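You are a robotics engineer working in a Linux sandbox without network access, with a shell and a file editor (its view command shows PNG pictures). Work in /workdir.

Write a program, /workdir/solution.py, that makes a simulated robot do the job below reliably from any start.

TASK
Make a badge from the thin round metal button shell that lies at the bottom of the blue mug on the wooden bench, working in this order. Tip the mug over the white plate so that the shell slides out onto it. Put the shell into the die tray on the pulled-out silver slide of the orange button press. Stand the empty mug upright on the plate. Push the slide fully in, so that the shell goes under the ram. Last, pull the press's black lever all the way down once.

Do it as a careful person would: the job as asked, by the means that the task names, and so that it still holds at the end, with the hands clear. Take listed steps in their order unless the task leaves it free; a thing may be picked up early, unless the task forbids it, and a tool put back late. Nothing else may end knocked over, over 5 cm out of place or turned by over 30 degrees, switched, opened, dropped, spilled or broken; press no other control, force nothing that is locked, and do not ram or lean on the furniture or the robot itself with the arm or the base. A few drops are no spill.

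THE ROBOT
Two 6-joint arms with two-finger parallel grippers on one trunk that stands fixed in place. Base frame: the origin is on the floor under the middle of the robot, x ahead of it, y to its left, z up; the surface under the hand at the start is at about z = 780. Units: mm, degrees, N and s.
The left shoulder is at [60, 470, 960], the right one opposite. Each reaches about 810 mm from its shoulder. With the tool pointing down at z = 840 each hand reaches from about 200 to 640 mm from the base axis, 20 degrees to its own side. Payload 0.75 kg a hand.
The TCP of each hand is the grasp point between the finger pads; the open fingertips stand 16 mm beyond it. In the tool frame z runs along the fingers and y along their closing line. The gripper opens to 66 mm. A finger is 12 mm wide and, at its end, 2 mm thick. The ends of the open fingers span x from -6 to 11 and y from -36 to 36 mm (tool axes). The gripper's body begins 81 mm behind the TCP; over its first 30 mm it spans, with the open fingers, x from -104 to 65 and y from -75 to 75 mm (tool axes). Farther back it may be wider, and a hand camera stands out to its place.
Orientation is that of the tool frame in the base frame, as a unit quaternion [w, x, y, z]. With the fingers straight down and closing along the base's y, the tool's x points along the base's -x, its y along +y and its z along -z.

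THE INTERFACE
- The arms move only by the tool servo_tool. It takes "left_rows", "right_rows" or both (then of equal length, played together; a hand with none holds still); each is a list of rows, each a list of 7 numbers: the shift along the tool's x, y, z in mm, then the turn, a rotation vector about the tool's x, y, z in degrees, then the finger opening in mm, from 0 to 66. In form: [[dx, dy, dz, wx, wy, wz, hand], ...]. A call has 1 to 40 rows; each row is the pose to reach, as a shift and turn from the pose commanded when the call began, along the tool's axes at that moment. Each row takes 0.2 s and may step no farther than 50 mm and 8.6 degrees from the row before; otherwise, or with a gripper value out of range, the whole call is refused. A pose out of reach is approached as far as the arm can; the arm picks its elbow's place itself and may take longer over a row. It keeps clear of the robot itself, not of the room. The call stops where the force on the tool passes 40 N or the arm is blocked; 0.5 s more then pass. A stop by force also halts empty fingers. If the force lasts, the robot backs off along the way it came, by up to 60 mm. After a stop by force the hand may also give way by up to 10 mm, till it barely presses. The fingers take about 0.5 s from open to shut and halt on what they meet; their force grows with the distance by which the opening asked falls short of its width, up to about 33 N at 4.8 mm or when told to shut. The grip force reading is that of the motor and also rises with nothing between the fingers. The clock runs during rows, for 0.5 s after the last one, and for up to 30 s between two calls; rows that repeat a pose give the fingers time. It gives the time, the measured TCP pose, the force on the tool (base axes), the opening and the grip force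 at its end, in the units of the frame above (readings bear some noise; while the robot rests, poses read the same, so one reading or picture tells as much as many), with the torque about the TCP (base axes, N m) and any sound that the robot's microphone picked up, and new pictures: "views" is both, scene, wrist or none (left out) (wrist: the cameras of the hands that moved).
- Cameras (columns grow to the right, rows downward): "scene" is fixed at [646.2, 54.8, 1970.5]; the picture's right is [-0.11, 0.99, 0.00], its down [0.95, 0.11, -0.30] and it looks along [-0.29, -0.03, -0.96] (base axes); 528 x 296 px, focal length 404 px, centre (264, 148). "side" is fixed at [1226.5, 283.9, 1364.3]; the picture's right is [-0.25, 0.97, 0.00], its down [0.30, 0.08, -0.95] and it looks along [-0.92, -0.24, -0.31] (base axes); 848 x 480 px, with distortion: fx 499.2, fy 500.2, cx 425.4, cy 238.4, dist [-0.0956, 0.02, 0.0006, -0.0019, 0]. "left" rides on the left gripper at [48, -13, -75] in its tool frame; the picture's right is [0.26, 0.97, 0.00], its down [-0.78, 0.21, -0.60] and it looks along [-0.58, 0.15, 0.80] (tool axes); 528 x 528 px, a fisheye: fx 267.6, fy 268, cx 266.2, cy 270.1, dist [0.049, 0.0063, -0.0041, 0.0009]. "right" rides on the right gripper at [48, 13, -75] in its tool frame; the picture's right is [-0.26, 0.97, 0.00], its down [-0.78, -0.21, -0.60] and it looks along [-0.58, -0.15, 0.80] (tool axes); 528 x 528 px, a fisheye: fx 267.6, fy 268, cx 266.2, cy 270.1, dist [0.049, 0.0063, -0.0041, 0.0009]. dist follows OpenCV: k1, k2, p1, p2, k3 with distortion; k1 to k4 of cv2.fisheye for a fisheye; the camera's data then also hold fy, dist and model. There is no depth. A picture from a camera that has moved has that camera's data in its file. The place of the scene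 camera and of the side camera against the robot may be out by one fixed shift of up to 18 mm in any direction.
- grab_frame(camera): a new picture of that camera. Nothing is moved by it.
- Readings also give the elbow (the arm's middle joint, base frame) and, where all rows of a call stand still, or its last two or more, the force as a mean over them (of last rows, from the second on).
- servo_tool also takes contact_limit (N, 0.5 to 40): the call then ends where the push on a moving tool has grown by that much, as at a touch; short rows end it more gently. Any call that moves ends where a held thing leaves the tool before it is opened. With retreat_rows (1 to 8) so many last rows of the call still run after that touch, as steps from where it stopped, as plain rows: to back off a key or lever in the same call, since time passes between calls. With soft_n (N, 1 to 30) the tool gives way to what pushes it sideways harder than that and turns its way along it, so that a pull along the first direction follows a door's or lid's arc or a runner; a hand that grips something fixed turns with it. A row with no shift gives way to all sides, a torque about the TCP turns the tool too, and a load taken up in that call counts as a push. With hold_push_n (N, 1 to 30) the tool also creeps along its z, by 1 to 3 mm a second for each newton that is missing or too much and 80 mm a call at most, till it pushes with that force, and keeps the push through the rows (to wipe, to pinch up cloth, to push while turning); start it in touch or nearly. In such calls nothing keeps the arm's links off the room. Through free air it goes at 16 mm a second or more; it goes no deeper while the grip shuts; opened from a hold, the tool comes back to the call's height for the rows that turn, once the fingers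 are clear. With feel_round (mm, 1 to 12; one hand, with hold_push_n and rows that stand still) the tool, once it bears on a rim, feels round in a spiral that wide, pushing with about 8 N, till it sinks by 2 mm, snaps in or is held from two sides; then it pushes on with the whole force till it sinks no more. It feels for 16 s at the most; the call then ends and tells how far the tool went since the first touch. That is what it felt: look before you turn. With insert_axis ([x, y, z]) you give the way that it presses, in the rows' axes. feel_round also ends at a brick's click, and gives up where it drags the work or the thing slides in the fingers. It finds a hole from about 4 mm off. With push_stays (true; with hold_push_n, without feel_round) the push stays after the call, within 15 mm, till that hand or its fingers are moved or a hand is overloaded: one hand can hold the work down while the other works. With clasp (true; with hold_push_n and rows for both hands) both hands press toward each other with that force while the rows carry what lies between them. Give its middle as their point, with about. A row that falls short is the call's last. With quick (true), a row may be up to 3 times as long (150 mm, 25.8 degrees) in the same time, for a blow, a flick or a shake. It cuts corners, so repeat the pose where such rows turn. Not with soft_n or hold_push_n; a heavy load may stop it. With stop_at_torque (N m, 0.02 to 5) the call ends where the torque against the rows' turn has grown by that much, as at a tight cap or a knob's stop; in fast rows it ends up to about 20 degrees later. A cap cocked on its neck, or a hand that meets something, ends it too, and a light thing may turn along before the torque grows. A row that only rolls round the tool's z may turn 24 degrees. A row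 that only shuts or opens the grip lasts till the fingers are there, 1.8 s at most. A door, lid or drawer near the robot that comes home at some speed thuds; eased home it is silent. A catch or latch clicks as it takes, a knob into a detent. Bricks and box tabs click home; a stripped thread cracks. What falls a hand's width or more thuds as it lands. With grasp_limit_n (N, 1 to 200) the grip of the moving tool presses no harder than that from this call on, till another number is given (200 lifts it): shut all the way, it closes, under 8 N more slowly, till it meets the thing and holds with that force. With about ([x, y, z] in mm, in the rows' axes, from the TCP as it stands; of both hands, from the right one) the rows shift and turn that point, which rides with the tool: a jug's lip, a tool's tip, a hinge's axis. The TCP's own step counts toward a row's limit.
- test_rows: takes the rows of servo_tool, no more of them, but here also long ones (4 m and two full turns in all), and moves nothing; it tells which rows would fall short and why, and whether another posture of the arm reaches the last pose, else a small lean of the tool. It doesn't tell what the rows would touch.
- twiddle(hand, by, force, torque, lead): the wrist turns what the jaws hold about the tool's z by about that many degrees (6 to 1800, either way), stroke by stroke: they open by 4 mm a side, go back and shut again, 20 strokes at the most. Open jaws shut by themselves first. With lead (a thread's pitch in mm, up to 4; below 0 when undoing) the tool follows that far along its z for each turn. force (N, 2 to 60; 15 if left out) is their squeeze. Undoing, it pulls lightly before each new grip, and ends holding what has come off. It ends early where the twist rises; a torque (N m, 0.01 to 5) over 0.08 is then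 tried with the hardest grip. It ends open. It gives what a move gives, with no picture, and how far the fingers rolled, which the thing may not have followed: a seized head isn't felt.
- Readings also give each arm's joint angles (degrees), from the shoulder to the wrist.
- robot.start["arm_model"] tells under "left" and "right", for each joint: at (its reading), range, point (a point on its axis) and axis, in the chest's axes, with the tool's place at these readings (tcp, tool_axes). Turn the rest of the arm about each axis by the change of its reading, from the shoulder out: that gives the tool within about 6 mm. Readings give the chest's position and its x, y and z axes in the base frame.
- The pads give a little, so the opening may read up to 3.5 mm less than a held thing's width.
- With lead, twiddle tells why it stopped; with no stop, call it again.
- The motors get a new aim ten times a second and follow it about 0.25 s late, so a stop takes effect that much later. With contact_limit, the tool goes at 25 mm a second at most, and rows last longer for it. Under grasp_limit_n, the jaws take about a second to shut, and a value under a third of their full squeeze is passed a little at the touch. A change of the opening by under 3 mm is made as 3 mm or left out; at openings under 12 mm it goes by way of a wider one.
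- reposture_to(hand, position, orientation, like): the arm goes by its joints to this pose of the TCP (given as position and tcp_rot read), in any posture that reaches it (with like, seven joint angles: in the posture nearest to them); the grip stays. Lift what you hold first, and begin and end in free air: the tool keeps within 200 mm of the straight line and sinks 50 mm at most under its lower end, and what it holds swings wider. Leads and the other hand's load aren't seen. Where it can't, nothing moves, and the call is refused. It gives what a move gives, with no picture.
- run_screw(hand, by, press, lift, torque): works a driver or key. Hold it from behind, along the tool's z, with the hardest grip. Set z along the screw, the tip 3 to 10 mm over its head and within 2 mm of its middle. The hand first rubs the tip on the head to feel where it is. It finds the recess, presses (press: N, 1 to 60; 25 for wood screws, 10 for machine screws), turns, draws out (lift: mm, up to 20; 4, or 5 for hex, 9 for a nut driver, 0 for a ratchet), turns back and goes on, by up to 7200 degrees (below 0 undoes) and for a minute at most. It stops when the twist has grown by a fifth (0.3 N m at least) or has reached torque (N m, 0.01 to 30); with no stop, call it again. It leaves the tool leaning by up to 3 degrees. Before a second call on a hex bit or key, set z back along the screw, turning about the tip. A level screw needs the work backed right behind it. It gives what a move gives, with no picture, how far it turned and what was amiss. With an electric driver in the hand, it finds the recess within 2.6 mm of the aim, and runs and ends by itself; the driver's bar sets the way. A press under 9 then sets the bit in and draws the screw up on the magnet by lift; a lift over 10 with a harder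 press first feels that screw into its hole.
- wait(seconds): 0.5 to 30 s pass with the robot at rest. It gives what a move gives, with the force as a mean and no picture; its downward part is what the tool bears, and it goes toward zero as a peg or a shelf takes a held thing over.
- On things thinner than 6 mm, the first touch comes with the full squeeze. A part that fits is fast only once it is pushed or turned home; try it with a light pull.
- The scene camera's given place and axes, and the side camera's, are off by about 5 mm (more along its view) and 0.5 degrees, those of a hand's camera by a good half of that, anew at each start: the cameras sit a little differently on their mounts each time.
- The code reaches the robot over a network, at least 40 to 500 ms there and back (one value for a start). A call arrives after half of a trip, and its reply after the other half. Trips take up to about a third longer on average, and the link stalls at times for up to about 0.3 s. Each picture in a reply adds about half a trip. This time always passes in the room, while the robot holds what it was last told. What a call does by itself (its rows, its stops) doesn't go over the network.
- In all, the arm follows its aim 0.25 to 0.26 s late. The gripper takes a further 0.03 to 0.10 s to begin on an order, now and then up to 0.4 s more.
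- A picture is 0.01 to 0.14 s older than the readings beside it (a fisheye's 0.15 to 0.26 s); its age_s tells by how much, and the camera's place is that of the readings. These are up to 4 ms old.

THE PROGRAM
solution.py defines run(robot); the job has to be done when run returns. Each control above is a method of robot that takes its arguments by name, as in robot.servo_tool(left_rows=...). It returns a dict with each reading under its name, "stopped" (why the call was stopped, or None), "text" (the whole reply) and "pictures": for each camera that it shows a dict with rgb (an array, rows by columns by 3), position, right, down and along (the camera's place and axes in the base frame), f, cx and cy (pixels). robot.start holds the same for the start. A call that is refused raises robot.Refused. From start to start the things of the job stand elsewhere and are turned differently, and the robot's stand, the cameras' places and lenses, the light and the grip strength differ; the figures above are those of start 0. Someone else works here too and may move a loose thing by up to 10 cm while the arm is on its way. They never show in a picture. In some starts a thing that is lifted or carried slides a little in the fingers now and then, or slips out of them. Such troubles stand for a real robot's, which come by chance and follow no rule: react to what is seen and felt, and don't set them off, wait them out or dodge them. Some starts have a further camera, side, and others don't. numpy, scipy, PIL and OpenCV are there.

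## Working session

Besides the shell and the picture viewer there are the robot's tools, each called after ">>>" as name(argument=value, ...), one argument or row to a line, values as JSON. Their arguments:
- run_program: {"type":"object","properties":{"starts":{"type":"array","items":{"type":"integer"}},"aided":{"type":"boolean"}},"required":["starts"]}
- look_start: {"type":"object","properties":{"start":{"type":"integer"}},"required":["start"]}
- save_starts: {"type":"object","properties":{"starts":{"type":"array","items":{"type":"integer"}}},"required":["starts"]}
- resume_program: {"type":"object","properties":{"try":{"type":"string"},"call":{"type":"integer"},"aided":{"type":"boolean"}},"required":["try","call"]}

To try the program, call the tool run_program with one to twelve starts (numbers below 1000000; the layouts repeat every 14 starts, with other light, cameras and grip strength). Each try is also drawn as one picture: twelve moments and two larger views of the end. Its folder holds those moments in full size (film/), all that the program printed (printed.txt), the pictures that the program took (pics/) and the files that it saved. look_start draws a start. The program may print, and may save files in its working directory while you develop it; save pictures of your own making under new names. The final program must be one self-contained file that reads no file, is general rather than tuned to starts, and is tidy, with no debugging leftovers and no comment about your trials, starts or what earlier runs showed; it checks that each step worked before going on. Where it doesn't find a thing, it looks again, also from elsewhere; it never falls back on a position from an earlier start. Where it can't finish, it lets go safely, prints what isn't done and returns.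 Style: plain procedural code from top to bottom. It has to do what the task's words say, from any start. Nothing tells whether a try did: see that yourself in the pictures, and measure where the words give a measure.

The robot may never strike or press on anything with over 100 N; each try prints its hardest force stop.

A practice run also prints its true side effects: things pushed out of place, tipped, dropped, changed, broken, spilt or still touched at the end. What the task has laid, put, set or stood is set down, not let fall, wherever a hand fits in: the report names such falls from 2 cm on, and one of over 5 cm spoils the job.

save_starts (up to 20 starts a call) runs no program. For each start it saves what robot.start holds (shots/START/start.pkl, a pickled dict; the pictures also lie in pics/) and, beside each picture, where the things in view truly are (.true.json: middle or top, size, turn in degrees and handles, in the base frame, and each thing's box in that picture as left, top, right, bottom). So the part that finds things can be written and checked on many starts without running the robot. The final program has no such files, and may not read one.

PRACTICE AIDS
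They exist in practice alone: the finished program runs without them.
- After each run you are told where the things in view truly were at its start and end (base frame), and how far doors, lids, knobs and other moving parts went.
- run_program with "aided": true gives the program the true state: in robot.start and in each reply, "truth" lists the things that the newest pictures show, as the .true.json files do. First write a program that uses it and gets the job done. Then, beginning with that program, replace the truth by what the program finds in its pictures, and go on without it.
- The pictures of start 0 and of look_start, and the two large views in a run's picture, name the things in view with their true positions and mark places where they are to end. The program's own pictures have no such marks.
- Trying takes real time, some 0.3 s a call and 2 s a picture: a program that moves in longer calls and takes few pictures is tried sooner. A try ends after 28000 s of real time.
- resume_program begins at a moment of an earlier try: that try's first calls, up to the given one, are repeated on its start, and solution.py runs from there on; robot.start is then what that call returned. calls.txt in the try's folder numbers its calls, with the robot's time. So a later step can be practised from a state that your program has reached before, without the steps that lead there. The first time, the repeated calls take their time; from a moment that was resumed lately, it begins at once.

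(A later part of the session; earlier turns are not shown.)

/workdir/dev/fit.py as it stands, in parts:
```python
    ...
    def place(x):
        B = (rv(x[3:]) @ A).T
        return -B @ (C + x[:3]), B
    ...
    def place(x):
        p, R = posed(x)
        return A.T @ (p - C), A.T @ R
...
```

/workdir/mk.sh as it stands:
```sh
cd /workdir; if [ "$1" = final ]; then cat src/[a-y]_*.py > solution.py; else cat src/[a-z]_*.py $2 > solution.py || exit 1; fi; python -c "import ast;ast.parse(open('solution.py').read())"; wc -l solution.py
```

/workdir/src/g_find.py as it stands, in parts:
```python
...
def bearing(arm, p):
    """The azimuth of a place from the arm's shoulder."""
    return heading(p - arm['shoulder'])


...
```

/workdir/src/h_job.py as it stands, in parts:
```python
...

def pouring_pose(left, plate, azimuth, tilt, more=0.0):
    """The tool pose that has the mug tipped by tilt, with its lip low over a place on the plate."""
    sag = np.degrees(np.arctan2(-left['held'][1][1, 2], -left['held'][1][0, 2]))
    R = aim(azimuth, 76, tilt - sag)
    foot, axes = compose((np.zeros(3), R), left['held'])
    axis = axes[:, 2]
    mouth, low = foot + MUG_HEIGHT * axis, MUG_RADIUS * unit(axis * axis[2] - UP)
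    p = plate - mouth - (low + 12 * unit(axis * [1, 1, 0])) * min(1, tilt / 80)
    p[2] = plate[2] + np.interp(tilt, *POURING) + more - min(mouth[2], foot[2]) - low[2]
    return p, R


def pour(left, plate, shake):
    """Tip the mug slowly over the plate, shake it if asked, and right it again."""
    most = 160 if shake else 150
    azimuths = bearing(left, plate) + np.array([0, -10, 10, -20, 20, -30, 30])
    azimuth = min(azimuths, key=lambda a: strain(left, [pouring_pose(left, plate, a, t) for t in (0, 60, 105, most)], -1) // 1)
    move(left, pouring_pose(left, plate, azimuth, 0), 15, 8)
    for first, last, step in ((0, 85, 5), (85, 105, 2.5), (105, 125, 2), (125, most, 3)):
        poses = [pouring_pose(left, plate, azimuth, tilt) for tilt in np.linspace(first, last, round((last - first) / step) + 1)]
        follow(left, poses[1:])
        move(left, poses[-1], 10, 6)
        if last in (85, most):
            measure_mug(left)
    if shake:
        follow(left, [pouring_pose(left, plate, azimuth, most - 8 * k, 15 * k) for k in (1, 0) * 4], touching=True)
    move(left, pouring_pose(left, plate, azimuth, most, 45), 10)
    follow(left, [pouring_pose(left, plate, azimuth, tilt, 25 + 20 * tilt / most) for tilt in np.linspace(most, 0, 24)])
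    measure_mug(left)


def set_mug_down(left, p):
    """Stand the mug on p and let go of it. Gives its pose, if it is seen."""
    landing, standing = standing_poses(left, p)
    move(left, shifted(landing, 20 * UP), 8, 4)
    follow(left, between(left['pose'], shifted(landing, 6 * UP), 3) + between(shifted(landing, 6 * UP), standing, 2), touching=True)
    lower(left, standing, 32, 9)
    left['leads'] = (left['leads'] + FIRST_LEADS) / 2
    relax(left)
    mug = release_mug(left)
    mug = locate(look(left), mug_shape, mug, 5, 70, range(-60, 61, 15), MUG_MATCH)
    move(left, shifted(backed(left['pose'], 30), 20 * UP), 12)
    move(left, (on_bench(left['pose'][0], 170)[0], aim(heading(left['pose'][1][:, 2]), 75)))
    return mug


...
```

```bash
cd /workdir && sed -n 230,500p src/h_job.py
```

```text
    right['held'] = compose(invert(shell_grip(shell, azimuth, tilt, 0)), shell)
    move(right, shifted(right['pose'], 45 * UP), 8)
    return True


def measure_shell(right):
    """See how the shell sits in the fingers. Gives the picture, with the shell masked out."""
    view = look(right)
    shell = locate(view, shell_shape, compose(view['tool'], right['held']), 4, 15, enough=0.45)
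    if shell:
        right['held'] = compose(invert(view['tool']), shell)
    return hide(view, shell_shape, compose(view['tool'], right['held']))


def tray_pose(held, press, back, height):
    """The tool pose that has the shell so far over the tray's floor, and the fingertips in two of its corners."""
    R = aim(45, np.clip(angle(held[1][:, 2], -UP), 36, 60))
    return compose(press, ((height + SHELL_HEIGHT / 2) * UP - back * turn([0, 0, 45])[:, 0] - R @ held[0], R))


def find_press(right, view, press, pushed=0):
    """The press's pose near where it is expected in a picture; else from above and from places all round."""
    shape = partial(press_shape, pushed=pushed)
    seen = view and locate(view, shape, press, 4, 40, (-8, 0, 8), 0.55) or seek(right, shape, press, 4, press, range(-30, 31, 6))
    if seen is None:
        raise Unfinished("can't find the press")
    return calibrate(right, seen, TRAY_HEIGHT)


def survey_press(right, press):
    """Find the press from above, then from the side that the shell will come from."""
    press = find_press(right, None, press)
    align_scene(right, press_shape, press)
    move(right, compose(press, (np.array([-40.0, -40, 85]), aim(45, 36))))
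    return find_press(right, look(right), press)


def lay_shell(right, press):
    """Lay the held shell into the die tray and draw the hand back. Gives the press's pose."""
    move(right, tray_pose(right['held'], press, 25, 60), 20, 8)
    press = find_press(right, measure_shell(right), press)
    for _ in range(4):
        move(right, tray_pose(right['held'], press, 0, 24), 12, 2.5)
        before, press = press, find_press(right, measure_shell(right), press)
        if np.linalg.norm(press[0] - before[0]) > 10:
            continue
        move(right, tray_pose(right['held'], press, 0, 15), 4, 1.5)
        lower(right, tray_pose(right['held'], press, 0, 0), 8)
        if compose(invert(press), compose(right['pose'], right['held']))[0][2] < SHELL_HEIGHT / 2 + 6.5:
            break
        move(right, shifted(right['pose'], 12 * UP), 6)
    held, right['held'] = right['held'], None
    set_grip(right, 63)
    move(right, shifted(right['pose'], 25 * UP), 6)
    right['grip'] = 66
    move(right, tray_pose(held, press, 60, 60), 20)
    return press


def lies_in_tray(shell, press):
    """Whether the shell lies flat on the tray's floor; the slide may have run in a little."""
    p, R = compose(invert(press), shell)
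    return -7 < p[0] < 25 and abs(p[1]) < 7 and p[2] < SHELL_HEIGHT and angle(R[:, 2], UP) < 5.5


def load_press(right, shell, press):
    """Put the shell into the die tray, and again till it is seen to lie flat there. Gives the press's pose."""
    for _ in range(6):
        near = shell[0]
        try:
            if take_shell(right, shell, press):
                if np.linalg.norm(shell[0] - press[0]) > 120:
                    press = spot(scene_view(right), press_shape, press, 130, 4, range(-20, 21, 5))[0]
                press = lay_shell(right, press)
                view = look(right)
                press = find_press(right, view, press)
                near, shell = press[0], locate(view, shell_face_shape, shifted(press, SHELL_HEIGHT / 2 * UP), 4, 40)
                if shell and lies_in_tray(shell, press):
                    return press
                if shell:
                    continue
        except Slipped:
            near = right['pose'][0]
        shell = find_shell(right, near, press)
        if shell is None:
            raise Unfinished("can't find the shell")
    raise Unfinished("the shell won't lie in the tray")


# ---------------------------------------------------------------- the press, with the right hand

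LEVER_DOWN = 38


def pushing_pose(press, pushed, height=0.0):
    """The tool pose with the shut fingers' side against the slide's bar."""
    R = aim(0, 30, -90)
    return compose(press, (SLIDE_BAR + [pushed - 11, 0, height - 7] - R @ [3.2, 0, 15.6], R))


def lever_pose(press, pulled):
    """The tool pose with the lever's bar, beside its shaft, between the fingers."""
    R = aim(0, 60, -90)
    return compose(press, (LEVER_PIVOT + turn([0, -pulled, 0]) @ (LEVER_BAR - LEVER_PIVOT) + [0, -24, 0] - R @ [3.2, 0, -2], R))


def check_slide(right, press):
    """See how far the slide is in: from before the lever, else from lower down. Gives that and the press's pose."""
    for pose in (backed(lever_pose(press, 0), 90), pushing_pose(press, -30, 150)):
        move(right, pose)
        view = look(right)
        guess = locate(view, partial(press_shape, pushed=SLIDE_TRAVEL), press, 4) or press
        fits = [(*fit(view, partial(press_shape, pushed=pushed), guess, [10, 10, 10, 4, 4, 4], (10, 5, 2)), pushed) for pushed in range(100, -1, -10)]
        seen, match, pushed = best_first(fits)[0]
        if match > 0.5:
            return pushed, calibrate(right, seen, TRAY_HEIGHT)
    raise Unfinished("can't see the slide")


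def ease_slide_home(right, press, height):
    """Push on, slowly at the end, till the hand stays behind. Gives how far it got."""
    follow(right, between(right['pose'], pushing_pose(press, SLIDE_TRAVEL - 18, height), 6), touching=True)
    reached = 0
    for goal in SLIDE_TRAVEL + np.arange(0, 28, 3):
        stopped = follow(right, between(right['pose'], pushing_pose(press, goal, height), 1.2), touching=True)
        before, reached = reached, max(reached, (right['pose'][0] - pushing_pose(press, 0)[0]) @ press[1][:, 0])
        if (stopped or goal - reached > 4.5) and reached - before < 1.2:
            break
    return reached


def push_slide(right, press):
    """Push the slide in till it is felt and seen to be home. Gives the press's pose."""
    pushed = 0
    for height in (1, -2, 4, -4):
        right['grip'] = 0
        move(right, pushing_pose(press, pushed - 50, 70), 20)
        press = find_press(right, look(right), press, pushed)
        press = press[0], turn([0, 0, heading(press[1][:, 0])])
        right['grip'] = 0
        move(right, pushing_pose(press, pushed - 40, 45), 20)
        move(right, pushing_pose(press, pushed - 25, 8), 20, 4)
        move(right, pushing_pose(press, pushed - 10, height), 6, 2)
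        reached = ease_slide_home(right, press, height)
        move(right, pushing_pose(press, 60, 15), 10)
        right['grip'] = 50
        move(right, pushing_pose(press, -30, 150), 25)
        pushed, press = check_slide(right, press)
        if pushed == SLIDE_TRAVEL and reached > SLIDE_TRAVEL - 12:
            return press
        move(right, pushing_pose(press, -30, 150))
    raise Unfinished("the slide won't go in")


def pull_lever(right, press):
    """Pull the lever down till the ram bears on the shell, and guide it back up against its spring."""
    for _ in range(3):
        for back, step, within in ((90, 30, 12), (35, 15, 4), (0, 8, 5)):
            move(right, backed(lever_pose(press, 0), back), step, within)
        set_grip(right, 0, grasp_limit_n=20)
        if 12 < right['gap'] < 26:
            break
        set_grip(right, 50)
        press = check_slide(right, press)[1]
    else:
        raise Unfinished("can't grasp the lever")
    asked = pulled = 0
    for goal in (36, 48, 52, 56, 60):
        stopped = follow(right, [lever_pose(press, a) for a in np.arange(asked + 2, goal + 1, 2)], touching=True)
        before, pulled = pulled, min(np.arange(0, 70, 0.5), key=lambda a: apart(right['pose'], lever_pose(press, a)))
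        asked = pulled if stopped else goal
        if goal - pulled > 7 and (pulled > LEVER_DOWN or pulled < before + 1):
            break
    set_grip(right, 0)
    down = right['gap'] > 10 and pulled > LEVER_DOWN
    follow(right, [lever_pose(press, a) for a in np.linspace(pulled, 0, 18)], touching=True)
    set_grip(right, 50)
    move(right, backed(lever_pose(press, 0), 45), 10)
    move(right, backed(lever_pose(press, 0), 140))
    if not down:
        raise Unfinished("the lever didn't go all the way down")


# ---------------------------------------------------------------- the job

def tip_shell_out(left, right, mug, plate, press):
    """Pour till the shell is seen outside the mug, which then waits in the hand over its old place.
    Gives the plate's place and the shell's pose."""
    poured = 0
    for _ in range(4):
        try:
            if not left['held']:
                take_mug(left, mug, press)
            plate = bring_over_plate(left, right, plate, press)
            pour(left, pouring_place(left, right, plate), shake=poured > 0)
            carry_mug(left, left['old_place'])
        except Slipped:
            mug = release_mug(left)
            continue
        shell, poured = find_shell(right, plate, press), poured + 1
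        if shell:
            return plate, shell
        move(right, right['rest'])
    raise Unfinished("the shell doesn't come out of the mug")


def stand_mug(left, right, plate, press):
    """Stand the mug on the plate, and again till it is seen upright on the plate's flat middle."""
    mug = None
    for _ in range(4):
        try:
            if not left['held']:
                take_mug(left, mug or on_bench(plate, PLATE_FLOOR), press)
            set_grip(left, 0)
            plate = bring_over_plate(left, right, plate, press)
            mug = set_mug_down(left, plate) or seek(left, mug_shape, on_bench(plate, PLATE_FLOOR), 5, press, ALL_ROUND, MUG_MATCH)
        except Slipped:
            mug = release_mug(left)
            continue
        if mug:
            move(left, shifted(left['pose'], [-20, 110, 40]))
            plate = find_plate(left, right, plate, press)
            if np.linalg.norm(mug[0] - plate) < 35 and angle(mug[1][:, 2], UP) < 12:
                return
    raise Unfinished("the mug won't stand on the plate")


def let_go(left, right):
    """Set down what the hands still hold, and draw them back."""
    try:
        if left['held']:
            move(left, shifted(left['pose'], 40 * UP), 10)
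            carry_mug(left, left['old_place'])
            set_mug_down(left, left['old_place'])
    except (Unfinished, left['robot'].Refused):
        pass
    for arm in (left, right):
        try:
            if arm['held']:
                lower(arm, arm['pose'], 200)
            arm['held'] = None
            set_grip(arm, min(66, arm['gap'] + 16))
            move(arm, backed(arm['pose'], 60), 10)
        except (Unfinished, arm['robot'].Refused):
            pass


def run(robot):
    left, right = make_arm(robot, 'left'), make_arm(robot, 'right')
    scene = make_view(robot.start['pictures']['scene'])
    mug = spot_mug(scene, filled_mug_shape)
    plate = spot(scene, plate_shape, on_bench(BENCH_MIDDLE), 480, 10)[0][0]
    press = spot(scene, press_shape, on_bench(BENCH_MIDDLE, TRAY_HEIGHT), 480, 4, range(-45, 46, 5))[0]
    steps = ['tip the shell onto the plate', 'put it into the die tray', 'stand the mug on the plate', 'push the slide in', 'pull the lever down']
    try:
        press = survey_press(right, press)
        plate, shell = tip_shell_out(left, right, mug, plate, press)
        steps.pop(0)
        press = load_press(right, shell, press)
        steps.pop(0)
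        stand_mug(left, right, plate, press)
        steps.pop(0)
        press = push_slide(right, press)
        steps.pop(0)
        pull_lever(right, press)
        print('The badge is pressed.')
    except (Unfinished, robot.Refused) as trouble:
        let_go(left, right)
        print(f"Stopped: {trouble}. Not done: {', '.join(steps)}.")
```

```bash
cd /workdir && python - <<'E'
import re
s=open('src/h_job.py').read()
a=s.index('def pouring_pose('); b=s.index('def set_mug_down(')
blk=s[a:b]
new=blk.replace('(left, plate,','(left, place,').replace('bearing(left, plate)','bearing(left, place)').replace('p = plate - mouth','p = place - mouth').replace('p[2] = plate[2]','p[2] = place[2]')
new=new.replace('Tip the mug slowly over the plate, shake','Tip the mug slowly over a place on the plate, shake')
s=s[:a]+new+s[b:]
open('src/h_job.py','w').write(s)
print(new)
E
sh mk.sh; python - <<'E'
print([(n,n%14) for n in range(60000,60030)])
E
cat dev/stats.py | head -60; ls
```

```text
def pouring_pose(left, place, azimuth, tilt, more=0.0):
    """The tool pose that has the mug tipped by tilt, with its lip low over a place on the plate."""
    sag = np.degrees(np.arctan2(-left['held'][1][1, 2], -left['held'][1][0, 2]))
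    R = aim(azimuth, 76, tilt - sag)
    foot, axes = compose((np.zeros(3), R), left['held'])
    axis = axes[:, 2]
    mouth, low = foot + MUG_HEIGHT * axis, MUG_RADIUS * unit(axis * axis[2] - UP)
    p = place - mouth - (low + 12 * unit(axis * [1, 1, 0])) * min(1, tilt / 80)
    p[2] = place[2] + np.interp(tilt, *POURING) + more - min(mouth[2], foot[2]) - low[2]
    return p, R


def pour(left, place, shake):
    """Tip the mug slowly over a place on the plate, shake it if asked, and right it again."""
    most = 160 if shake else 150
    azimuths = bearing(left, place) + np.array([0, -10, 10, -20, 20, -30, 30])
    azimuth = min(azimuths, key=lambda a: strain(left, [pouring_pose(left, place, a, t) for t in (0, 60, 105, most)], -1) // 1)
    move(left, pouring_pose(left, place, azimuth, 0), 15, 8)
    for first, last, step in ((0, 85, 5), (85, 105, 2.5), (105, 125, 2), (125, most, 3)):
        poses = [pouring_pose(left, place, azimuth, tilt) for tilt in np.linspace(first, last, round((last - first) / step) + 1)]
        follow(left, poses[1:])
        move(left, poses[-1], 10, 6)
        if last in (85, most):
            measure_mug(left)
    if shake:
        follow(left, [pouring_pose(left, place, azimuth, most - 8 * k, 15 * k) for k in (1, 0) * 4], touching=True)
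    move(left, pouring_pose(left, place, azimuth, most, 45), 10)
    follow(left, [pouring_pose(left, place, azimuth, tilt, 25 + 20 * tilt / most) for tilt in np.linspace(most, 0, 24)])
    measure_mug(left)



1311 solution.py
[(60000, 10), (60001, 11), (60002, 12), (60003, 13), (60004, 0), (60005, 1), (60006, 2), (60007, 3), (60008, 4), (60009, 5), (60010, 6), (60011, 7), (60012, 8), (60013, 9), (60014, 10), (60015, 11), (60016, 12), (60017, 13), (60018, 0), (60019, 1), (60020, 2), (60021, 3), (60022, 4), (60023, 5), (60024, 6), (60025, 7), (60026, 8), (60027, 9), (60028, 10), (60029, 11)]
import sys,glob,re,collections
for f in sorted(glob.glob(f'/workdir/runs/{sys.argv[1]}_*/trace.txt')):
    T=open(f).read().split('\n'); who=None; out=[]; n=0; t=0; ups=[]; cnt=collections.Counter(); low=[]
    for l in T:
        m=re.match(r'\s*(\d+) (?:t(\d+) [lr] |scene )(\S+)',l)
        if m:
            n,who=int(m.group(1)),m.group(3); t=m.group(2) or t
            if who.endswith('look'): cnt[who]+=1
            if 'stopped' in l and 'ease_slide' not in who: out.append(f'STOP {n}:{who}')
            if 'heard' in l and 'ease_slide' not in who: out.append(f"{n}:{who} {l[l.index('heard'):][:20]}")
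            if 'out of reach' in l: out.append(f'{n}:{who} reach')
            continue
        m=re.match(r'\s+fit (\S*) s(\S+) m(\S+)',l)
        if m:
            k=float(m.group(3)); name=m.group(1)
            lim={'press':.6,'mug':.72,'shell':.6,'shell_face':.8,'plate':.7,'filled_mug':.58}.get(name,0)
            if who and ('measure_mug' in who or 'align_scene' in who): lim=.5
            if k<lim and not (who or '').startswith('check_slide'): low.append(f'{n}:{name}{k}')
        if 'INTRAY' in l: out.append(re.sub(r'\s+',' ',l.strip()[7:]))
        m=re.search(r'fit mug.* up \[\s*(\S+)\s+(\S+)\s+(\S+?)\s*\]',l)
        if m: ups.append(float(m.group(3)))
        if 'Traceback' in l: out.append('CRASH')
    norm={'seek/look':3,'survey_press/look':1,'come_up_to_mug/look':2,'measure_mug/look':6,'take_shell/look':2,'measure_shell/look':2,'load_press/look':1,'set_mug_down/look':1,'push_slide/look':1,'check_slide/look':1}
    extra={k:v for k,v in cnt.items() if v>norm.get(k,0)}
    print(f.split('/')[-2][9:],f'n{n} t{t} up{ups[0]:.0f}>{ups[-1]:.0f}' if ups else '',out,low or '',extra or '')
dev
m.png
m2.png
m_scene.png
m_side.png
mk.sh
mont.py
pics
runs
shots
solution.py
src
start0
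summ.py
```

>>> run_program(
  starts=[60000,60001,60002,60003,60004,60005,60006,60007,60009,60011,60012,60013],
)

```text
start 60000: the program ran to its end; ended at 242 s after 121 calls; force stops 1, the hardest at 40 N; side effects: none; picture: runs/023_start60000/film.png
truly, at the start (base frame, mm): mug middle [570.0, 248.0, 827.0], turned 90.0 degrees; dinner plate middle [543.0, -7.0, 792.0], turned -97.0 degrees; button shell middle [570.0, 230.0, 790.0], turned 90.0 degrees; button press die slide inside top [650.0, -250.0, 807.0], turned -90.0 degrees; button press die slide middle [641.0, -250.0, 808.0], slid to 100.0 (shut 0.0, open 100.0); button press lever middle [732.0, -250.0, 1065.0], turned to -0.0 degrees (shut 0.0, open 48.0)
truly, at the end (base frame, mm): mug middle [546.0, 14.0, 834.0], turned 73.0 degrees; dinner plate middle [543.0, -7.0, 792.0], turned -97.0 degrees; button shell middle [752.0, -249.0, 810.0], turned -66.0 degrees; button press die slide inside top [750.0, -250.0, 807.0], turned -90.0 degrees; button press die slide middle [741.0, -250.0, 808.0], slid to 0.0 (shut 0.0, open 100.0); button press lever middle [732.0, -250.0, 1065.0], turned to -0.0 degrees (shut 0.0, open 48.0); pencil middle [711.0, 214.0, 783.0], turned -52.0 degrees; button press ram middle [750.0, -250.0, 874.0], slid to 0.0 (shut 0.0, open 35.0); pencil middle [743.0, 214.0, 783.0], turned 89.0 degrees; button press middle [725.0, -250.0, 875.0], turned -90.0 degrees; cupboard key middle [730.0, 357.0, 782.0], turned 180.0 degrees; pencil middle [782.0, 214.0, 783.0], turned 95.0 degrees; pencil middle [813.0, 214.0, 783.0], turned 82.0 degrees; block eraser middle [720.0, -420.0, 785.0], turned 100.0 degrees; pocket calculator middle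 [760.0, 440.0, 785.0], turned -86.0 degrees
truly, parts that move: button press die slide slides from 0 (shut) to 100 (open) mm: 100 at the start, -0 to 100 on the way, 0 at the end; button press lever turns from 0 (shut) to 48 (open) degrees: -0 at the start, -0 to 43.9 on the way, -0 at the end; button press ram slides from 0 (shut) to 35 (open) mm: 0 at the start, 0 to 30.4 on the way, 0 at the end; label printer print button slides from 0 (shut) to 3 (open) mm: -0 at the start, -0 to -0 on the way, -0 at the end; label printer power button slides from 0 (shut) to 3 (open) mm: -0 at the start, -0 to -0 on the way, -0 at the end; electric pencil sharpener shavings drawer slides from 0 (shut) to 55 (open) mm: 0 at the start, 0 to 0 on the way, 0 at the end
The badge is pressed.

start 60001: the program ran to its end; ended at 216 s after 120 calls; force stops 1, the hardest at 40 N; side effects: none; picture: runs/023_start60001/film.png
truly, at the start (base frame, mm): mug middle [520.0, 248.0, 827.0], turned 90.0 degrees; dinner plate middle [482.0, 10.0, 792.0], turned 7.0 degrees; button shell middle [520.0, 230.0, 790.0], turned 90.0 degrees; button press die slide inside top [600.0, -250.0, 807.0], turned -90.0 degrees; button press die slide middle [591.0, -250.0, 808.0], slid to 100.0 (shut 0.0, open 100.0); button press lever middle [682.0, -250.0, 1065.0], turned to -0.0 degrees (shut 0.0, open 48.0)
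truly, at the end (base frame, mm): mug middle [490.0, 16.0, 834.0], turned 54.0 degrees; dinner plate middle [483.0, 10.0, 792.0], turned 7.0 degrees; button shell middle [701.0, -249.0, 810.0], turned -111.0 degrees; button press die slide inside top [700.0, -250.0, 807.0], turned -90.0 degrees; button press die slide middle [691.0, -250.0, 808.0], slid to 0.0 (shut 0.0, open 100.0); button press lever middle [682.0, -250.0, 1065.0], turned to -0.0 degrees (shut 0.0, open 48.0); pencil middle [661.0, 214.0, 783.0], turned -52.0 degrees; button press ram middle [700.0, -250.0, 874.0], slid to 0.0 (shut 0.0, open 35.0); pencil middle [693.0, 214.0, 783.0], turned 89.0 degrees; button press middle [675.0, -250.0, 875.0], turned -90.0 degrees; cupboard key middle [680.0, 357.0, 782.0], turned 180.0 degrees; pencil middle [732.0, 214.0, 783.0], turned 95.0 degrees; pencil middle [763.0, 214.0, 783.0], turned 82.0 degrees; pocket calculator middle [710.0, 440.0, 785.0], turned -86.0 degrees; block eraser middle [670.0, -420.0, 785.0], turned 100.0 degrees
truly, parts that move: button press die slide slides from 0 (shut) to 100 (open) mm: 100 at the start, -0 to 100 on the way, 0 at the end; button press lever turns from 0 (shut) to 48 (open) degrees: -0 at the start, -0 to 43.9 on the way, -0 at the end; button press ram slides from 0 (shut) to 35 (open) mm: 0 at the start, 0 to 30.4 on the way, 0 at the end; label printer power button slides from 0 (shut) to 3 (open) mm: -0 at the start, -0 to -0 on the way, -0 at the end; electric pencil sharpener shavings drawer slides from 0 (shut) to 55 (open) mm: 0 at the start, 0 to 0 on the way, 0 at the end
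The badge is pressed.

start 60002: the program ran to its end; ended at 256 s after 116 calls; force stops 1, the hardest at 40 N; side effects: none; picture: runs/023_start60002/film.png
truly, at the start (base frame, mm): mug middle [570.0, 248.0, 827.0], turned 90.0 degrees; dinner plate middle [532.0, 34.0, 792.0], turned 175.0 degrees; button shell middle [570.0, 230.0, 790.0], turned 90.0 degrees; button press die slide inside top [650.0, -250.0, 807.0], turned -90.0 degrees; button press die slide middle [641.0, -250.0, 808.0], slid to 100.0 (shut 0.0, open 100.0); button press lever middle [732.0, -250.0, 1065.0], turned to -0.0 degrees (shut 0.0, open 48.0)
truly, at the end (base frame, mm): mug middle [539.0, 54.0, 834.0], turned 115.0 degrees; dinner plate middle [532.0, 34.0, 792.0], turned 175.0 degrees; button shell middle [753.0, -249.0, 810.0], turned -144.0 degrees; button press die slide inside top [750.0, -250.0, 807.0], turned -90.0 degrees; button press die slide middle [741.0, -250.0, 808.0], slid to 0.0 (shut 0.0, open 100.0); button press lever middle [732.0, -250.0, 1065.0], turned to -0.0 degrees (shut 0.0, open 48.0); button press ram middle [750.0, -250.0, 874.0], slid to 0.0 (shut 0.0, open 35.0); pencil middle [711.0, 214.0, 783.0], turned -52.0 degrees; pencil middle [743.0, 214.0, 783.0], turned 89.0 degrees; button press middle [725.0, -250.0, 875.0], turned -90.0 degrees; cupboard key middle [730.0, 357.0, 782.0], turned 180.0 degrees; pencil middle [782.0, 214.0, 783.0], turned 95.0 degrees; pencil middle [813.0, 214.0, 783.0], turned 82.0 degrees; block eraser middle [720.0, -420.0, 785.0], turned 100.0 degrees
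truly, parts that move: button press die slide slides from 0 (shut) to 100 (open) mm: 100 at the start, -0 to 100 on the way, 0 at the end; button press lever turns from 0 (shut) to 48 (open) degrees: -0 at the start, -0 to 43.9 on the way, -0 at the end; button press ram slides from 0 (shut) to 35 (open) mm: 0 at the start, 0 to 30.5 on the way, 0 at the end; label printer power button slides from 0 (shut) to 3 (open) mm: -0 at the start, -0 to -0 on the way, -0 at the end; electric pencil sharpener shavings drawer slides from 0 (shut) to 55 (open) mm: 0 at the start, 0 to 0 on the way, 0 at the end
The badge is pressed.

start 60003: the program ran to its end; ended at 204 s after 115 calls; force stops 0; side effects: none; picture: runs/023_start60003/film.png
truly, at the start (base frame, mm): mug middle [470.0, 298.0, 827.0], turned 90.0 degrees; dinner plate middle [445.0, 57.0, 792.0], turned 5.0 degrees; button shell middle [470.0, 280.0, 790.0], turned 90.0 degrees; button press die slide inside top [550.0, -200.0, 807.0], turned -90.0 degrees; button press die slide middle [541.0, -200.0, 808.0], slid to 100.0 (shut 0.0, open 100.0); button press lever middle [632.0, -200.0, 1065.0], turned to -0.0 degrees (shut 0.0, open 48.0)
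truly, at the end (base frame, mm): mug middle [453.0, 65.0, 834.0], turned 79.0 degrees; dinner plate middle [445.0, 57.0, 792.0], turned 5.0 degrees; button shell middle [651.0, -199.0, 810.0], turned -162.0 degrees; button press die slide inside top [650.0, -200.0, 807.0], turned -90.0 degrees; button press die slide middle [641.0, -200.0, 808.0], slid to 0.0 (shut 0.0, open 100.0); button press lever middle [632.0, -200.0, 1065.0], turned to -0.0 degrees (shut 0.0, open 48.0); pencil middle [611.0, 264.0, 783.0], turned -52.0 degrees; button press ram middle [650.0, -200.0, 874.0], slid to 0.0 (shut 0.0, open 35.0); pencil middle [643.0, 264.0, 783.0], turned 89.0 degrees; button press middle [625.0, -200.0, 875.0], turned -90.0 degrees; cupboard key middle [630.0, 407.0, 782.0], turned 180.0 degrees; pencil middle [682.0, 264.0, 783.0], turned 95.0 degrees; pencil middle [713.0, 264.0, 783.0], turned 82.0 degrees; pocket calculator middle [660.0, 490.0, 785.0], turned -86.0 degrees; block eraser middle [620.0, -370.0, 785.0], turned 100.0 degrees
truly, parts that move: button press die slide slides from 0 (shut) to 100 (open) mm: 100 at the start, -0 to 100 on the way, 0 at the end; button press lever turns from 0 (shut) to 48 (open) degrees: -0 at the start, -0 to 43.9 on the way, -0 at the end; button press ram slides from 0 (shut) to 35 (open) mm: 0 at the start, 0 to 30.5 on the way, 0 at the end; label printer power button slides from 0 (shut) to 3 (open) mm: -0 at the start, -0 to -0 on the way, -0 at the end; electric pencil sharpener shavings drawer slides from 0 (shut) to 55 (open) mm: 0 at the start, 0 to 0 on the way, 0 at the end
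The badge is pressed.

start 60004: the program ran to its end; ended at 212 s after 115 calls; force stops 0; side effects: none; picture: runs/023_start60004/film.png
truly, at the start (base frame, mm): mug middle [470.0, 248.0, 827.0], turned 90.0 degrees; dinner plate middle [422.0, 12.0, 792.0], turned -3.0 degrees; button shell middle [470.0, 230.0, 790.0], turned 90.0 degrees; button press die slide inside top [550.0, -250.0, 807.0], turned -90.0 degrees; button press die slide middle [541.0, -250.0, 808.0], slid to 100.0 (shut 0.0, open 100.0); button press lever middle [632.0, -250.0, 1065.0], turned to -0.0 degrees (shut 0.0, open 48.0)
truly, at the end (base frame, mm): mug middle [426.0, 29.0, 834.0], turned 65.0 degrees; dinner plate middle [423.0, 12.0, 792.0], turned -3.0 degrees; button shell middle [654.0, -249.0, 810.0], turned -131.0 degrees; button press die slide inside top [650.0, -250.0, 807.0], turned -90.0 degrees; button press die slide middle [641.0, -250.0, 808.0], slid to 0.0 (shut 0.0, open 100.0); button press lever middle [632.0, -250.0, 1065.0], turned to -0.0 degrees (shut 0.0, open 48.0); pencil middle [611.0, 214.0, 783.0], turned -52.0 degrees; button press ram middle [650.0, -250.0, 874.0], slid to 0.0 (shut 0.0, open 35.0); pencil middle [643.0, 214.0, 783.0], turned 89.0 degrees; cupboard key middle [630.0, 357.0, 782.0], turned 180.0 degrees; button press middle [625.0, -250.0, 875.0], turned -90.0 degrees; pencil middle [682.0, 214.0, 783.0], turned 95.0 degrees; pencil middle [713.0, 214.0, 783.0], turned 82.0 degrees; pocket calculator middle [660.0, 440.0, 785.0], turned -86.0 degrees; block eraser middle [620.0, -420.0, 785.0], turned 100.0 degrees
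truly, parts that move: button press die slide slides from 0 (shut) to 100 (open) mm: 100 at the start, -0 to 100 on the way, 0 at the end; button press lever turns from 0 (shut) to 48 (open) degrees: -0 at the start, -0 to 43.9 on the way, -0 at the end; button press ram slides from 0 (shut) to 35 (open) mm: 0 at the start, 0 to 30.4 on the way, 0 at the end; label printer power button slides from 0 (shut) to 3 (open) mm: -0 at the start, -0 to -0 on the way, -0 at the end; electric pencil sharpener shavings drawer slides from 0 (shut) to 55 (open) mm: 0 at the start, 0 to 0 on the way, 0 at the end
The badge is pressed.

start 60005: the program ran to its end; ended at 207 s after 117 calls; force stops 1, the hardest at 40 N; side effects: none; picture: runs/023_start60005/film.png
truly, at the start (base frame, mm): mug middle [520.0, 248.0, 827.0], turned 90.0 degrees; dinner plate middle [480.0, 9.0, 792.0], turned 93.0 degrees; button shell middle [520.0, 230.0, 790.0], turned 90.0 degrees; button press die slide inside top [600.0, -250.0, 807.0], turned -90.0 degrees; button press die slide middle [591.0, -250.0, 808.0], slid to 100.0 (shut 0.0, open 100.0); button press lever middle [682.0, -250.0, 1065.0], turned to -0.0 degrees (shut 0.0, open 48.0)
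truly, at the end (base frame, mm): mug middle [486.0, 23.0, 834.0], turned 85.0 degrees; dinner plate middle [480.0, 9.0, 792.0], turned 93.0 degrees; button shell middle [701.0, -249.0, 810.0], turned -153.0 degrees; button press die slide inside top [700.0, -250.0, 807.0], turned -90.0 degrees; button press die slide middle [691.0, -250.0, 808.0], slid to 0.0 (shut 0.0, open 100.0); button press lever middle [682.0, -250.0, 1065.0], turned to -0.0 degrees (shut 0.0, open 48.0); pencil middle [661.0, 214.0, 783.0], turned -52.0 degrees; button press ram middle [700.0, -250.0, 874.0], slid to 0.0 (shut 0.0, open 35.0); pencil middle [693.0, 214.0, 783.0], turned 89.0 degrees; button press middle [675.0, -250.0, 875.0], turned -90.0 degrees; cupboard key middle [680.0, 357.0, 782.0], turned 180.0 degrees; pencil middle [732.0, 214.0, 783.0], turned 95.0 degrees; pencil middle [763.0, 214.0, 783.0], turned 82.0 degrees; block eraser middle [670.0, -420.0, 785.0], turned 100.0 degrees; pocket calculator middle [710.0, 440.0, 785.0], turned -86.0 degrees
truly, parts that move: button press die slide slides from 0 (shut) to 100 (open) mm: 100 at the start, -0 to 100 on the way, 0 at the end; button press lever turns from 0 (shut) to 48 (open) degrees: -0 at the start, -0 to 43.9 on the way, -0 at the end; button press ram slides from 0 (shut) to 35 (open) mm: 0 at the start, 0 to 30.4 on the way, 0 at the end; label printer power button slides from 0 (shut) to 3 (open) mm: -0 at the start, -0 to -0 on the way, -0 at the end; electric pencil sharpener shavings drawer slides from 0 (shut) to 55 (open) mm: 0 at the start, 0 to 0 on the way, 0 at the end
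The badge is pressed.

start 60006: the program ran to its end; ended at 210 s after 115 calls; force stops 1, the hardest at 40 N; side effects: none; picture: runs/023_start60006/film.png
truly, at the start (base frame, mm): mug middle [520.0, 198.0, 827.0], turned 90.0 degrees; dinner plate middle [459.0, -63.0, 792.0], turned -82.0 degrees; button shell middle [520.0, 180.0, 790.0], turned 90.0 degrees; button press die slide inside top [600.0, -300.0, 807.0], turned -90.0 degrees; button press die slide middle [591.0, -300.0, 808.0], slid to 100.0 (shut 0.0, open 100.0); button press lever middle [682.0, -300.0, 1065.0], turned to -0.0 degrees (shut 0.0, open 48.0)
truly, at the end (base frame, mm): mug middle [463.0, -54.0, 834.0], turned 77.0 degrees; dinner plate middle [459.0, -63.0, 792.0], turned -82.0 degrees; button shell middle [701.0, -299.0, 810.0], turned -38.0 degrees; button press die slide inside top [700.0, -300.0, 807.0], turned -90.0 degrees; button press die slide middle [691.0, -300.0, 808.0], slid to 0.0 (shut 0.0, open 100.0); button press lever middle [682.0, -300.0, 1065.0], turned to -0.0 degrees (shut 0.0, open 48.0); pencil middle [661.0, 164.0, 783.0], turned -52.0 degrees; button press ram middle [700.0, -300.0, 874.0], slid to 0.0 (shut 0.0, open 35.0); pencil middle [693.0, 164.0, 783.0], turned 89.0 degrees; button press middle [675.0, -300.0, 875.0], turned -90.0 degrees; cupboard key middle [680.0, 307.0, 782.0], turned 180.0 degrees; pencil middle [732.0, 164.0, 783.0], turned 95.0 degrees; pencil middle [763.0, 164.0, 783.0], turned 82.0 degrees; block eraser middle [670.0, -470.0, 785.0], turned 100.0 degrees
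truly, parts that move: button press die slide slides from 0 (shut) to 100 (open) mm: 100 at the start, -0 to 100 on the way, 0 at the end; button press lever turns from 0 (shut) to 48 (open) degrees: -0 at the start, -0 to 43.9 on the way, -0 at the end; button press ram slides from 0 (shut) to 35 (open) mm: 0 at the start, 0 to 30.4 on the way, 0 at the end; label printer print button slides from 0 (shut) to 3 (open) mm: -0 at the start, -0 to -0 on the way, -0 at the end; label printer power button slides from 0 (shut) to 3 (open) mm: -0 at the start, -0 to -0 on the way, -0 at the end; electric pencil sharpener shavings drawer slides from 0 (shut) to 55 (open) mm: 0 at the start, 0 to 0 on the way, 0 at the end
The badge is pressed.

start 60007: the program ran to its end; ended at 236 s after 121 calls; force stops 1, the hardest at 40 N; side effects: none; picture: runs/023_start60007/film.png
truly, at the start (base frame, mm): mug middle [520.0, 248.0, 827.0], turned 90.0 degrees; dinner plate middle [470.0, 3.0, 792.0], turned 77.0 degrees; button shell middle [520.0, 230.0, 790.0], turned 90.0 degrees; button press die slide inside top [600.0, -250.0, 807.0], turned -90.0 degrees; button press die slide middle [591.0, -250.0, 808.0], slid to 100.0 (shut 0.0, open 100.0); button press lever middle [682.0, -250.0, 1065.0], turned to -0.0 degrees (shut 0.0, open 48.0)
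truly, at the end (base frame, mm): mug middle [474.0, 10.0, 834.0], turned 72.0 degrees; dinner plate middle [470.0, 3.0, 792.0], turned 77.0 degrees; button shell middle [700.0, -247.0, 810.0], turned 161.0 degrees; button press die slide inside top [700.0, -250.0, 807.0], turned -90.0 degrees; button press die slide middle [691.0, -250.0, 808.0], slid to 0.0 (shut 0.0, open 100.0); button press lever middle [682.0, -250.0, 1065.0], turned to -0.0 degrees (shut 0.0, open 48.0); pencil middle [661.0, 214.0, 783.0], turned -52.0 degrees; button press ram middle [700.0, -250.0, 874.0], slid to 0.0 (shut 0.0, open 35.0); pencil middle [693.0, 214.0, 783.0], turned 89.0 degrees; button press middle [675.0, -250.0, 875.0], turned -90.0 degrees; cupboard key middle [680.0, 357.0, 782.0], turned 180.0 degrees; pencil middle [732.0, 214.0, 783.0], turned 95.0 degrees; pencil middle [763.0, 214.0, 783.0], turned 82.0 degrees; pocket calculator middle [710.0, 440.0, 785.0], turned -86.0 degrees; block eraser middle [670.0, -420.0, 785.0], turned 100.0 degrees
truly, parts that move: button press die slide slides from 0 (shut) to 100 (open) mm: 100 at the start, -0 to 100 on the way, 0 at the end; button press lever turns from 0 (shut) to 48 (open) degrees: -0 at the start, -0 to 43.9 on the way, -0 at the end; button press ram slides from 0 (shut) to 35 (open) mm: 0 at the start, 0 to 30.4 on the way, 0 at the end; label printer print button slides from 0 (shut) to 3 (open) mm: -0 at the start, -0 to -0 on the way, -0 at the end; electric pencil sharpener shavings drawer slides from 0 (shut) to 55 (open) mm: 0 at the start, 0 to 0 on the way, 0 at the end
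The badge is pressed.

start 60009: the program ran to its end; ended at 233 s after 122 calls; force stops 0; side effects: none; picture: runs/023_start60009/film.png
truly, at the start (base frame, mm): mug middle [470.0, 248.0, 827.0], turned 90.0 degrees; dinner plate middle [430.0, -12.0, 792.0], turned -84.0 degrees; button shell middle [470.0, 230.0, 790.0], turned 90.0 degrees; button press die slide inside top [550.0, -250.0, 807.0], turned -90.0 degrees; button press die slide middle [541.0, -250.0, 808.0], slid to 100.0 (shut 0.0, open 100.0); button press lever middle [632.0, -250.0, 1065.0], turned to -0.0 degrees (shut 0.0, open 48.0)
truly, at the end (base frame, mm): mug middle [429.0, -1.0, 834.0], turned 68.0 degrees; dinner plate middle [430.0, -11.0, 792.0], turned -84.0 degrees; button shell middle [652.0, -248.0, 810.0], turned -146.0 degrees; button press die slide inside top [650.0, -250.0, 807.0], turned -90.0 degrees; button press die slide middle [641.0, -250.0, 808.0], slid to 0.0 (shut 0.0, open 100.0); button press lever middle [632.0, -250.0, 1065.0], turned to -0.0 degrees (shut 0.0, open 48.0); pencil middle [611.0, 214.0, 783.0], turned -52.0 degrees; button press ram middle [650.0, -250.0, 874.0], slid to 0.0 (shut 0.0, open 35.0); pencil middle [643.0, 214.0, 783.0], turned 89.0 degrees; button press middle [625.0, -250.0, 875.0], turned -90.0 degrees; cupboard key middle [630.0, 357.0, 782.0], turned 180.0 degrees; pencil middle [682.0, 214.0, 783.0], turned 95.0 degrees; pencil middle [713.0, 214.0, 783.0], turned 82.0 degrees; block eraser middle [620.0, -420.0, 785.0], turned 100.0 degrees; pocket calculator middle [660.0, 440.0, 785.0], turned -86.0 degrees
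truly, parts that move: button press die slide slides from 0 (shut) to 100 (open) mm: 100 at the start, -0 to 100 on the way, 0 at the end; button press lever turns from 0 (shut) to 48 (open) degrees: -0 at the start, -0 to 43.9 on the way, -0 at the end; button press ram slides from 0 (shut) to 35 (open) mm: 0 at the start, 0 to 30.5 on the way, 0 at the end; label printer power button slides from 0 (shut) to 3 (open) mm: -0 at the start, -0 to -0 on the way, -0 at the end; electric pencil sharpener shavings drawer slides from 0 (shut) to 55 (open) mm: 0 at the start, 0 to 0 on the way, 0 at the end
The badge is pressed.

start 60011: the program ran to its end; ended at 210 s after 124 calls; force stops 0; side effects: none; picture: runs/023_start60011/film.png
truly, at the start (base frame, mm): mug middle [520.0, 298.0, 827.0], turned 90.0 degrees; dinner plate middle [506.0, 74.0, 792.0], turned -89.0 degrees; button shell middle [520.0, 280.0, 790.0], turned 90.0 degrees; button press die slide inside top [600.0, -200.0, 807.0], turned -90.0 degrees; button press die slide middle [591.0, -200.0, 808.0], slid to 100.0 (shut 0.0, open 100.0); button press lever middle [682.0, -200.0, 1065.0], turned to -0.0 degrees (shut 0.0, open 48.0)
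truly, at the end (base frame, mm): mug middle [508.0, 92.0, 834.0], turned 87.0 degrees; dinner plate middle [506.0, 74.0, 792.0], turned -89.0 degrees; button shell middle [702.0, -197.0, 810.0], turned -116.0 degrees; button press die slide inside top [700.0, -200.0, 807.0], turned -90.0 degrees; button press die slide middle [691.0, -200.0, 808.0], slid to 0.0 (shut 0.0, open 100.0); button press lever middle [682.0, -200.0, 1065.0], turned to -0.0 degrees (shut 0.0, open 48.0); pencil middle [661.0, 264.0, 783.0], turned -52.0 degrees; button press ram middle [700.0, -200.0, 874.0], slid to 0.0 (shut 0.0, open 35.0); pencil middle [693.0, 264.0, 783.0], turned 89.0 degrees; cupboard key middle [680.0, 407.0, 782.0], turned 180.0 degrees; button press middle [675.0, -200.0, 875.0], turned -90.0 degrees; pencil middle [732.0, 264.0, 783.0], turned 95.0 degrees; pencil middle [763.0, 264.0, 783.0], turned 82.0 degrees; pocket calculator middle [710.0, 490.0, 785.0], turned -86.0 degrees; block eraser middle [670.0, -370.0, 785.0], turned 100.0 degrees
truly, parts that move: button press die slide slides from 0 (shut) to 100 (open) mm: 100 at the start, -0 to 100 on the way, 0 at the end; button press lever turns from 0 (shut) to 48 (open) degrees: -0 at the start, -0 to 43.9 on the way, -0 at the end; button press ram slides from 0 (shut) to 35 (open) mm: 0 at the start, 0 to 30.4 on the way, 0 at the end; label printer power button slides from 0 (shut) to 3 (open) mm: -0 at the start, -0 to -0 on the way, -0 at the end; electric pencil sharpener shavings drawer slides from 0 (shut) to 55 (open) mm: 0 at the start, 0 to 0 on the way, 0 at the end
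The badge is pressed.

start 60012: the program ran to its end; ended at 230 s after 117 calls; force stops 0; side effects: none; picture: runs/023_start60012/film.png
truly, at the start (base frame, mm): mug middle [470.0, 198.0, 827.0], turned 90.0 degrees; dinner plate middle [421.0, -66.0, 792.0], turned 172.0 degrees; button shell middle [470.0, 180.0, 790.0], turned 90.0 degrees; button press die slide inside top [550.0, -300.0, 807.0], turned -90.0 degrees; button press die slide middle [541.0, -300.0, 808.0], slid to 100.0 (shut 0.0, open 100.0); button press lever middle [632.0, -300.0, 1065.0], turned to -0.0 degrees (shut 0.0, open 48.0)
truly, at the end (base frame, mm): mug middle [428.0, -46.0, 834.0], turned 70.0 degrees; dinner plate middle [421.0, -66.0, 792.0], turned 172.0 degrees; button shell middle [648.0, -301.0, 810.0], turned -146.0 degrees; button press die slide inside top [647.0, -300.0, 807.0], turned -90.0 degrees; button press die slide middle [638.0, -300.0, 808.0], slid to 2.8 (shut 0.0, open 100.0); button press lever middle [632.0, -300.0, 1065.0], turned to -0.0 degrees (shut 0.0, open 48.0); pencil middle [611.0, 164.0, 783.0], turned -52.0 degrees; button press ram middle [650.0, -300.0, 874.0], slid to 0.0 (shut 0.0, open 35.0); pencil middle [643.0, 164.0, 783.0], turned 89.0 degrees; button press middle [625.0, -300.0, 875.0], turned -90.0 degrees; cupboard key middle [630.0, 307.0, 782.0], turned 180.0 degrees; pencil middle [682.0, 164.0, 783.0], turned 95.0 degrees; pencil middle [713.0, 164.0, 783.0], turned 82.0 degrees; block eraser middle [620.0, -470.0, 785.0], turned 100.0 degrees
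truly, parts that move: button press die slide slides from 0 (shut) to 100 (open) mm: 100 at the start, 2.8 to 100 on the way, 2.8 at the end; button press lever turns from 0 (shut) to 48 (open) degrees: -0 at the start, -0 to 43.9 on the way, -0 at the end; button press ram slides from 0 (shut) to 35 (open) mm: 0 at the start, 0 to 30.5 on the way, 0 at the end; label printer power button slides from 0 (shut) to 3 (open) mm: -0 at the start, -0 to -0 on the way, -0 at the end; electric pencil sharpener shavings drawer slides from 0 (shut) to 55 (open) mm: 0 at the start, 0 to 0 on the way, 0 at the end
The badge is pressed.

start 60013: the program ran to its end; ended at 204 s after 114 calls; force stops 0; side effects: none; picture: runs/023_start60013/film.png
truly, at the start (base frame, mm): mug middle [470.0, 248.0, 827.0], turned 90.0 degrees; dinner plate middle [424.0, 5.0, 792.0], turned 84.0 degrees; button shell middle [470.0, 230.0, 790.0], turned 90.0 degrees; button press die slide inside top [550.0, -250.0, 807.0], turned -90.0 degrees; button press die slide middle [541.0, -250.0, 808.0], slid to 100.0 (shut 0.0, open 100.0); button press lever middle [632.0, -250.0, 1065.0], turned to -0.0 degrees (shut 0.0, open 48.0)
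truly, at the end (base frame, mm): mug middle [423.0, 20.0, 834.0], turned 76.0 degrees; dinner plate middle [424.0, 5.0, 792.0], turned 84.0 degrees; button shell middle [651.0, -250.0, 810.0], turned -162.0 degrees; button press die slide inside top [650.0, -250.0, 807.0], turned -90.0 degrees; button press die slide middle [641.0, -250.0, 808.0], slid to 0.0 (shut 0.0, open 100.0); button press lever middle [632.0, -250.0, 1065.0], turned to -0.0 degrees (shut 0.0, open 48.0); pencil middle [611.0, 214.0, 783.0], turned -52.0 degrees; button press ram middle [650.0, -250.0, 874.0], slid to 0.0 (shut 0.0, open 35.0); pencil middle [643.0, 214.0, 783.0], turned 89.0 degrees; button press middle [625.0, -250.0, 875.0], turned -90.0 degrees; pencil middle [682.0, 214.0, 783.0], turned 95.0 degrees; pencil middle [713.0, 214.0, 783.0], turned 82.0 degrees; block eraser middle [620.0, -420.0, 785.0], turned 100.0 degrees
truly, parts that move: button press die slide slides from 0 (shut) to 100 (open) mm: 100 at the start, -0 to 100 on the way, 0 at the end; button press lever turns from 0 (shut) to 48 (open) degrees: -0 at the start, -0 to 43.9 on the way, -0 at the end; button press ram slides from 0 (shut) to 35 (open) mm: 0 at the start, 0 to 30.5 on the way, 0 at the end; label printer power button slides from 0 (shut) to 3 (open) mm: -0 at the start, -0 to -0 on the way, -0 at the end; electric pencil sharpener shavings drawer slides from 0 (shut) to 55 (open) mm: 0 at the start, 0 to 0 on the way, 0 at the end
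The badge is pressed.
```

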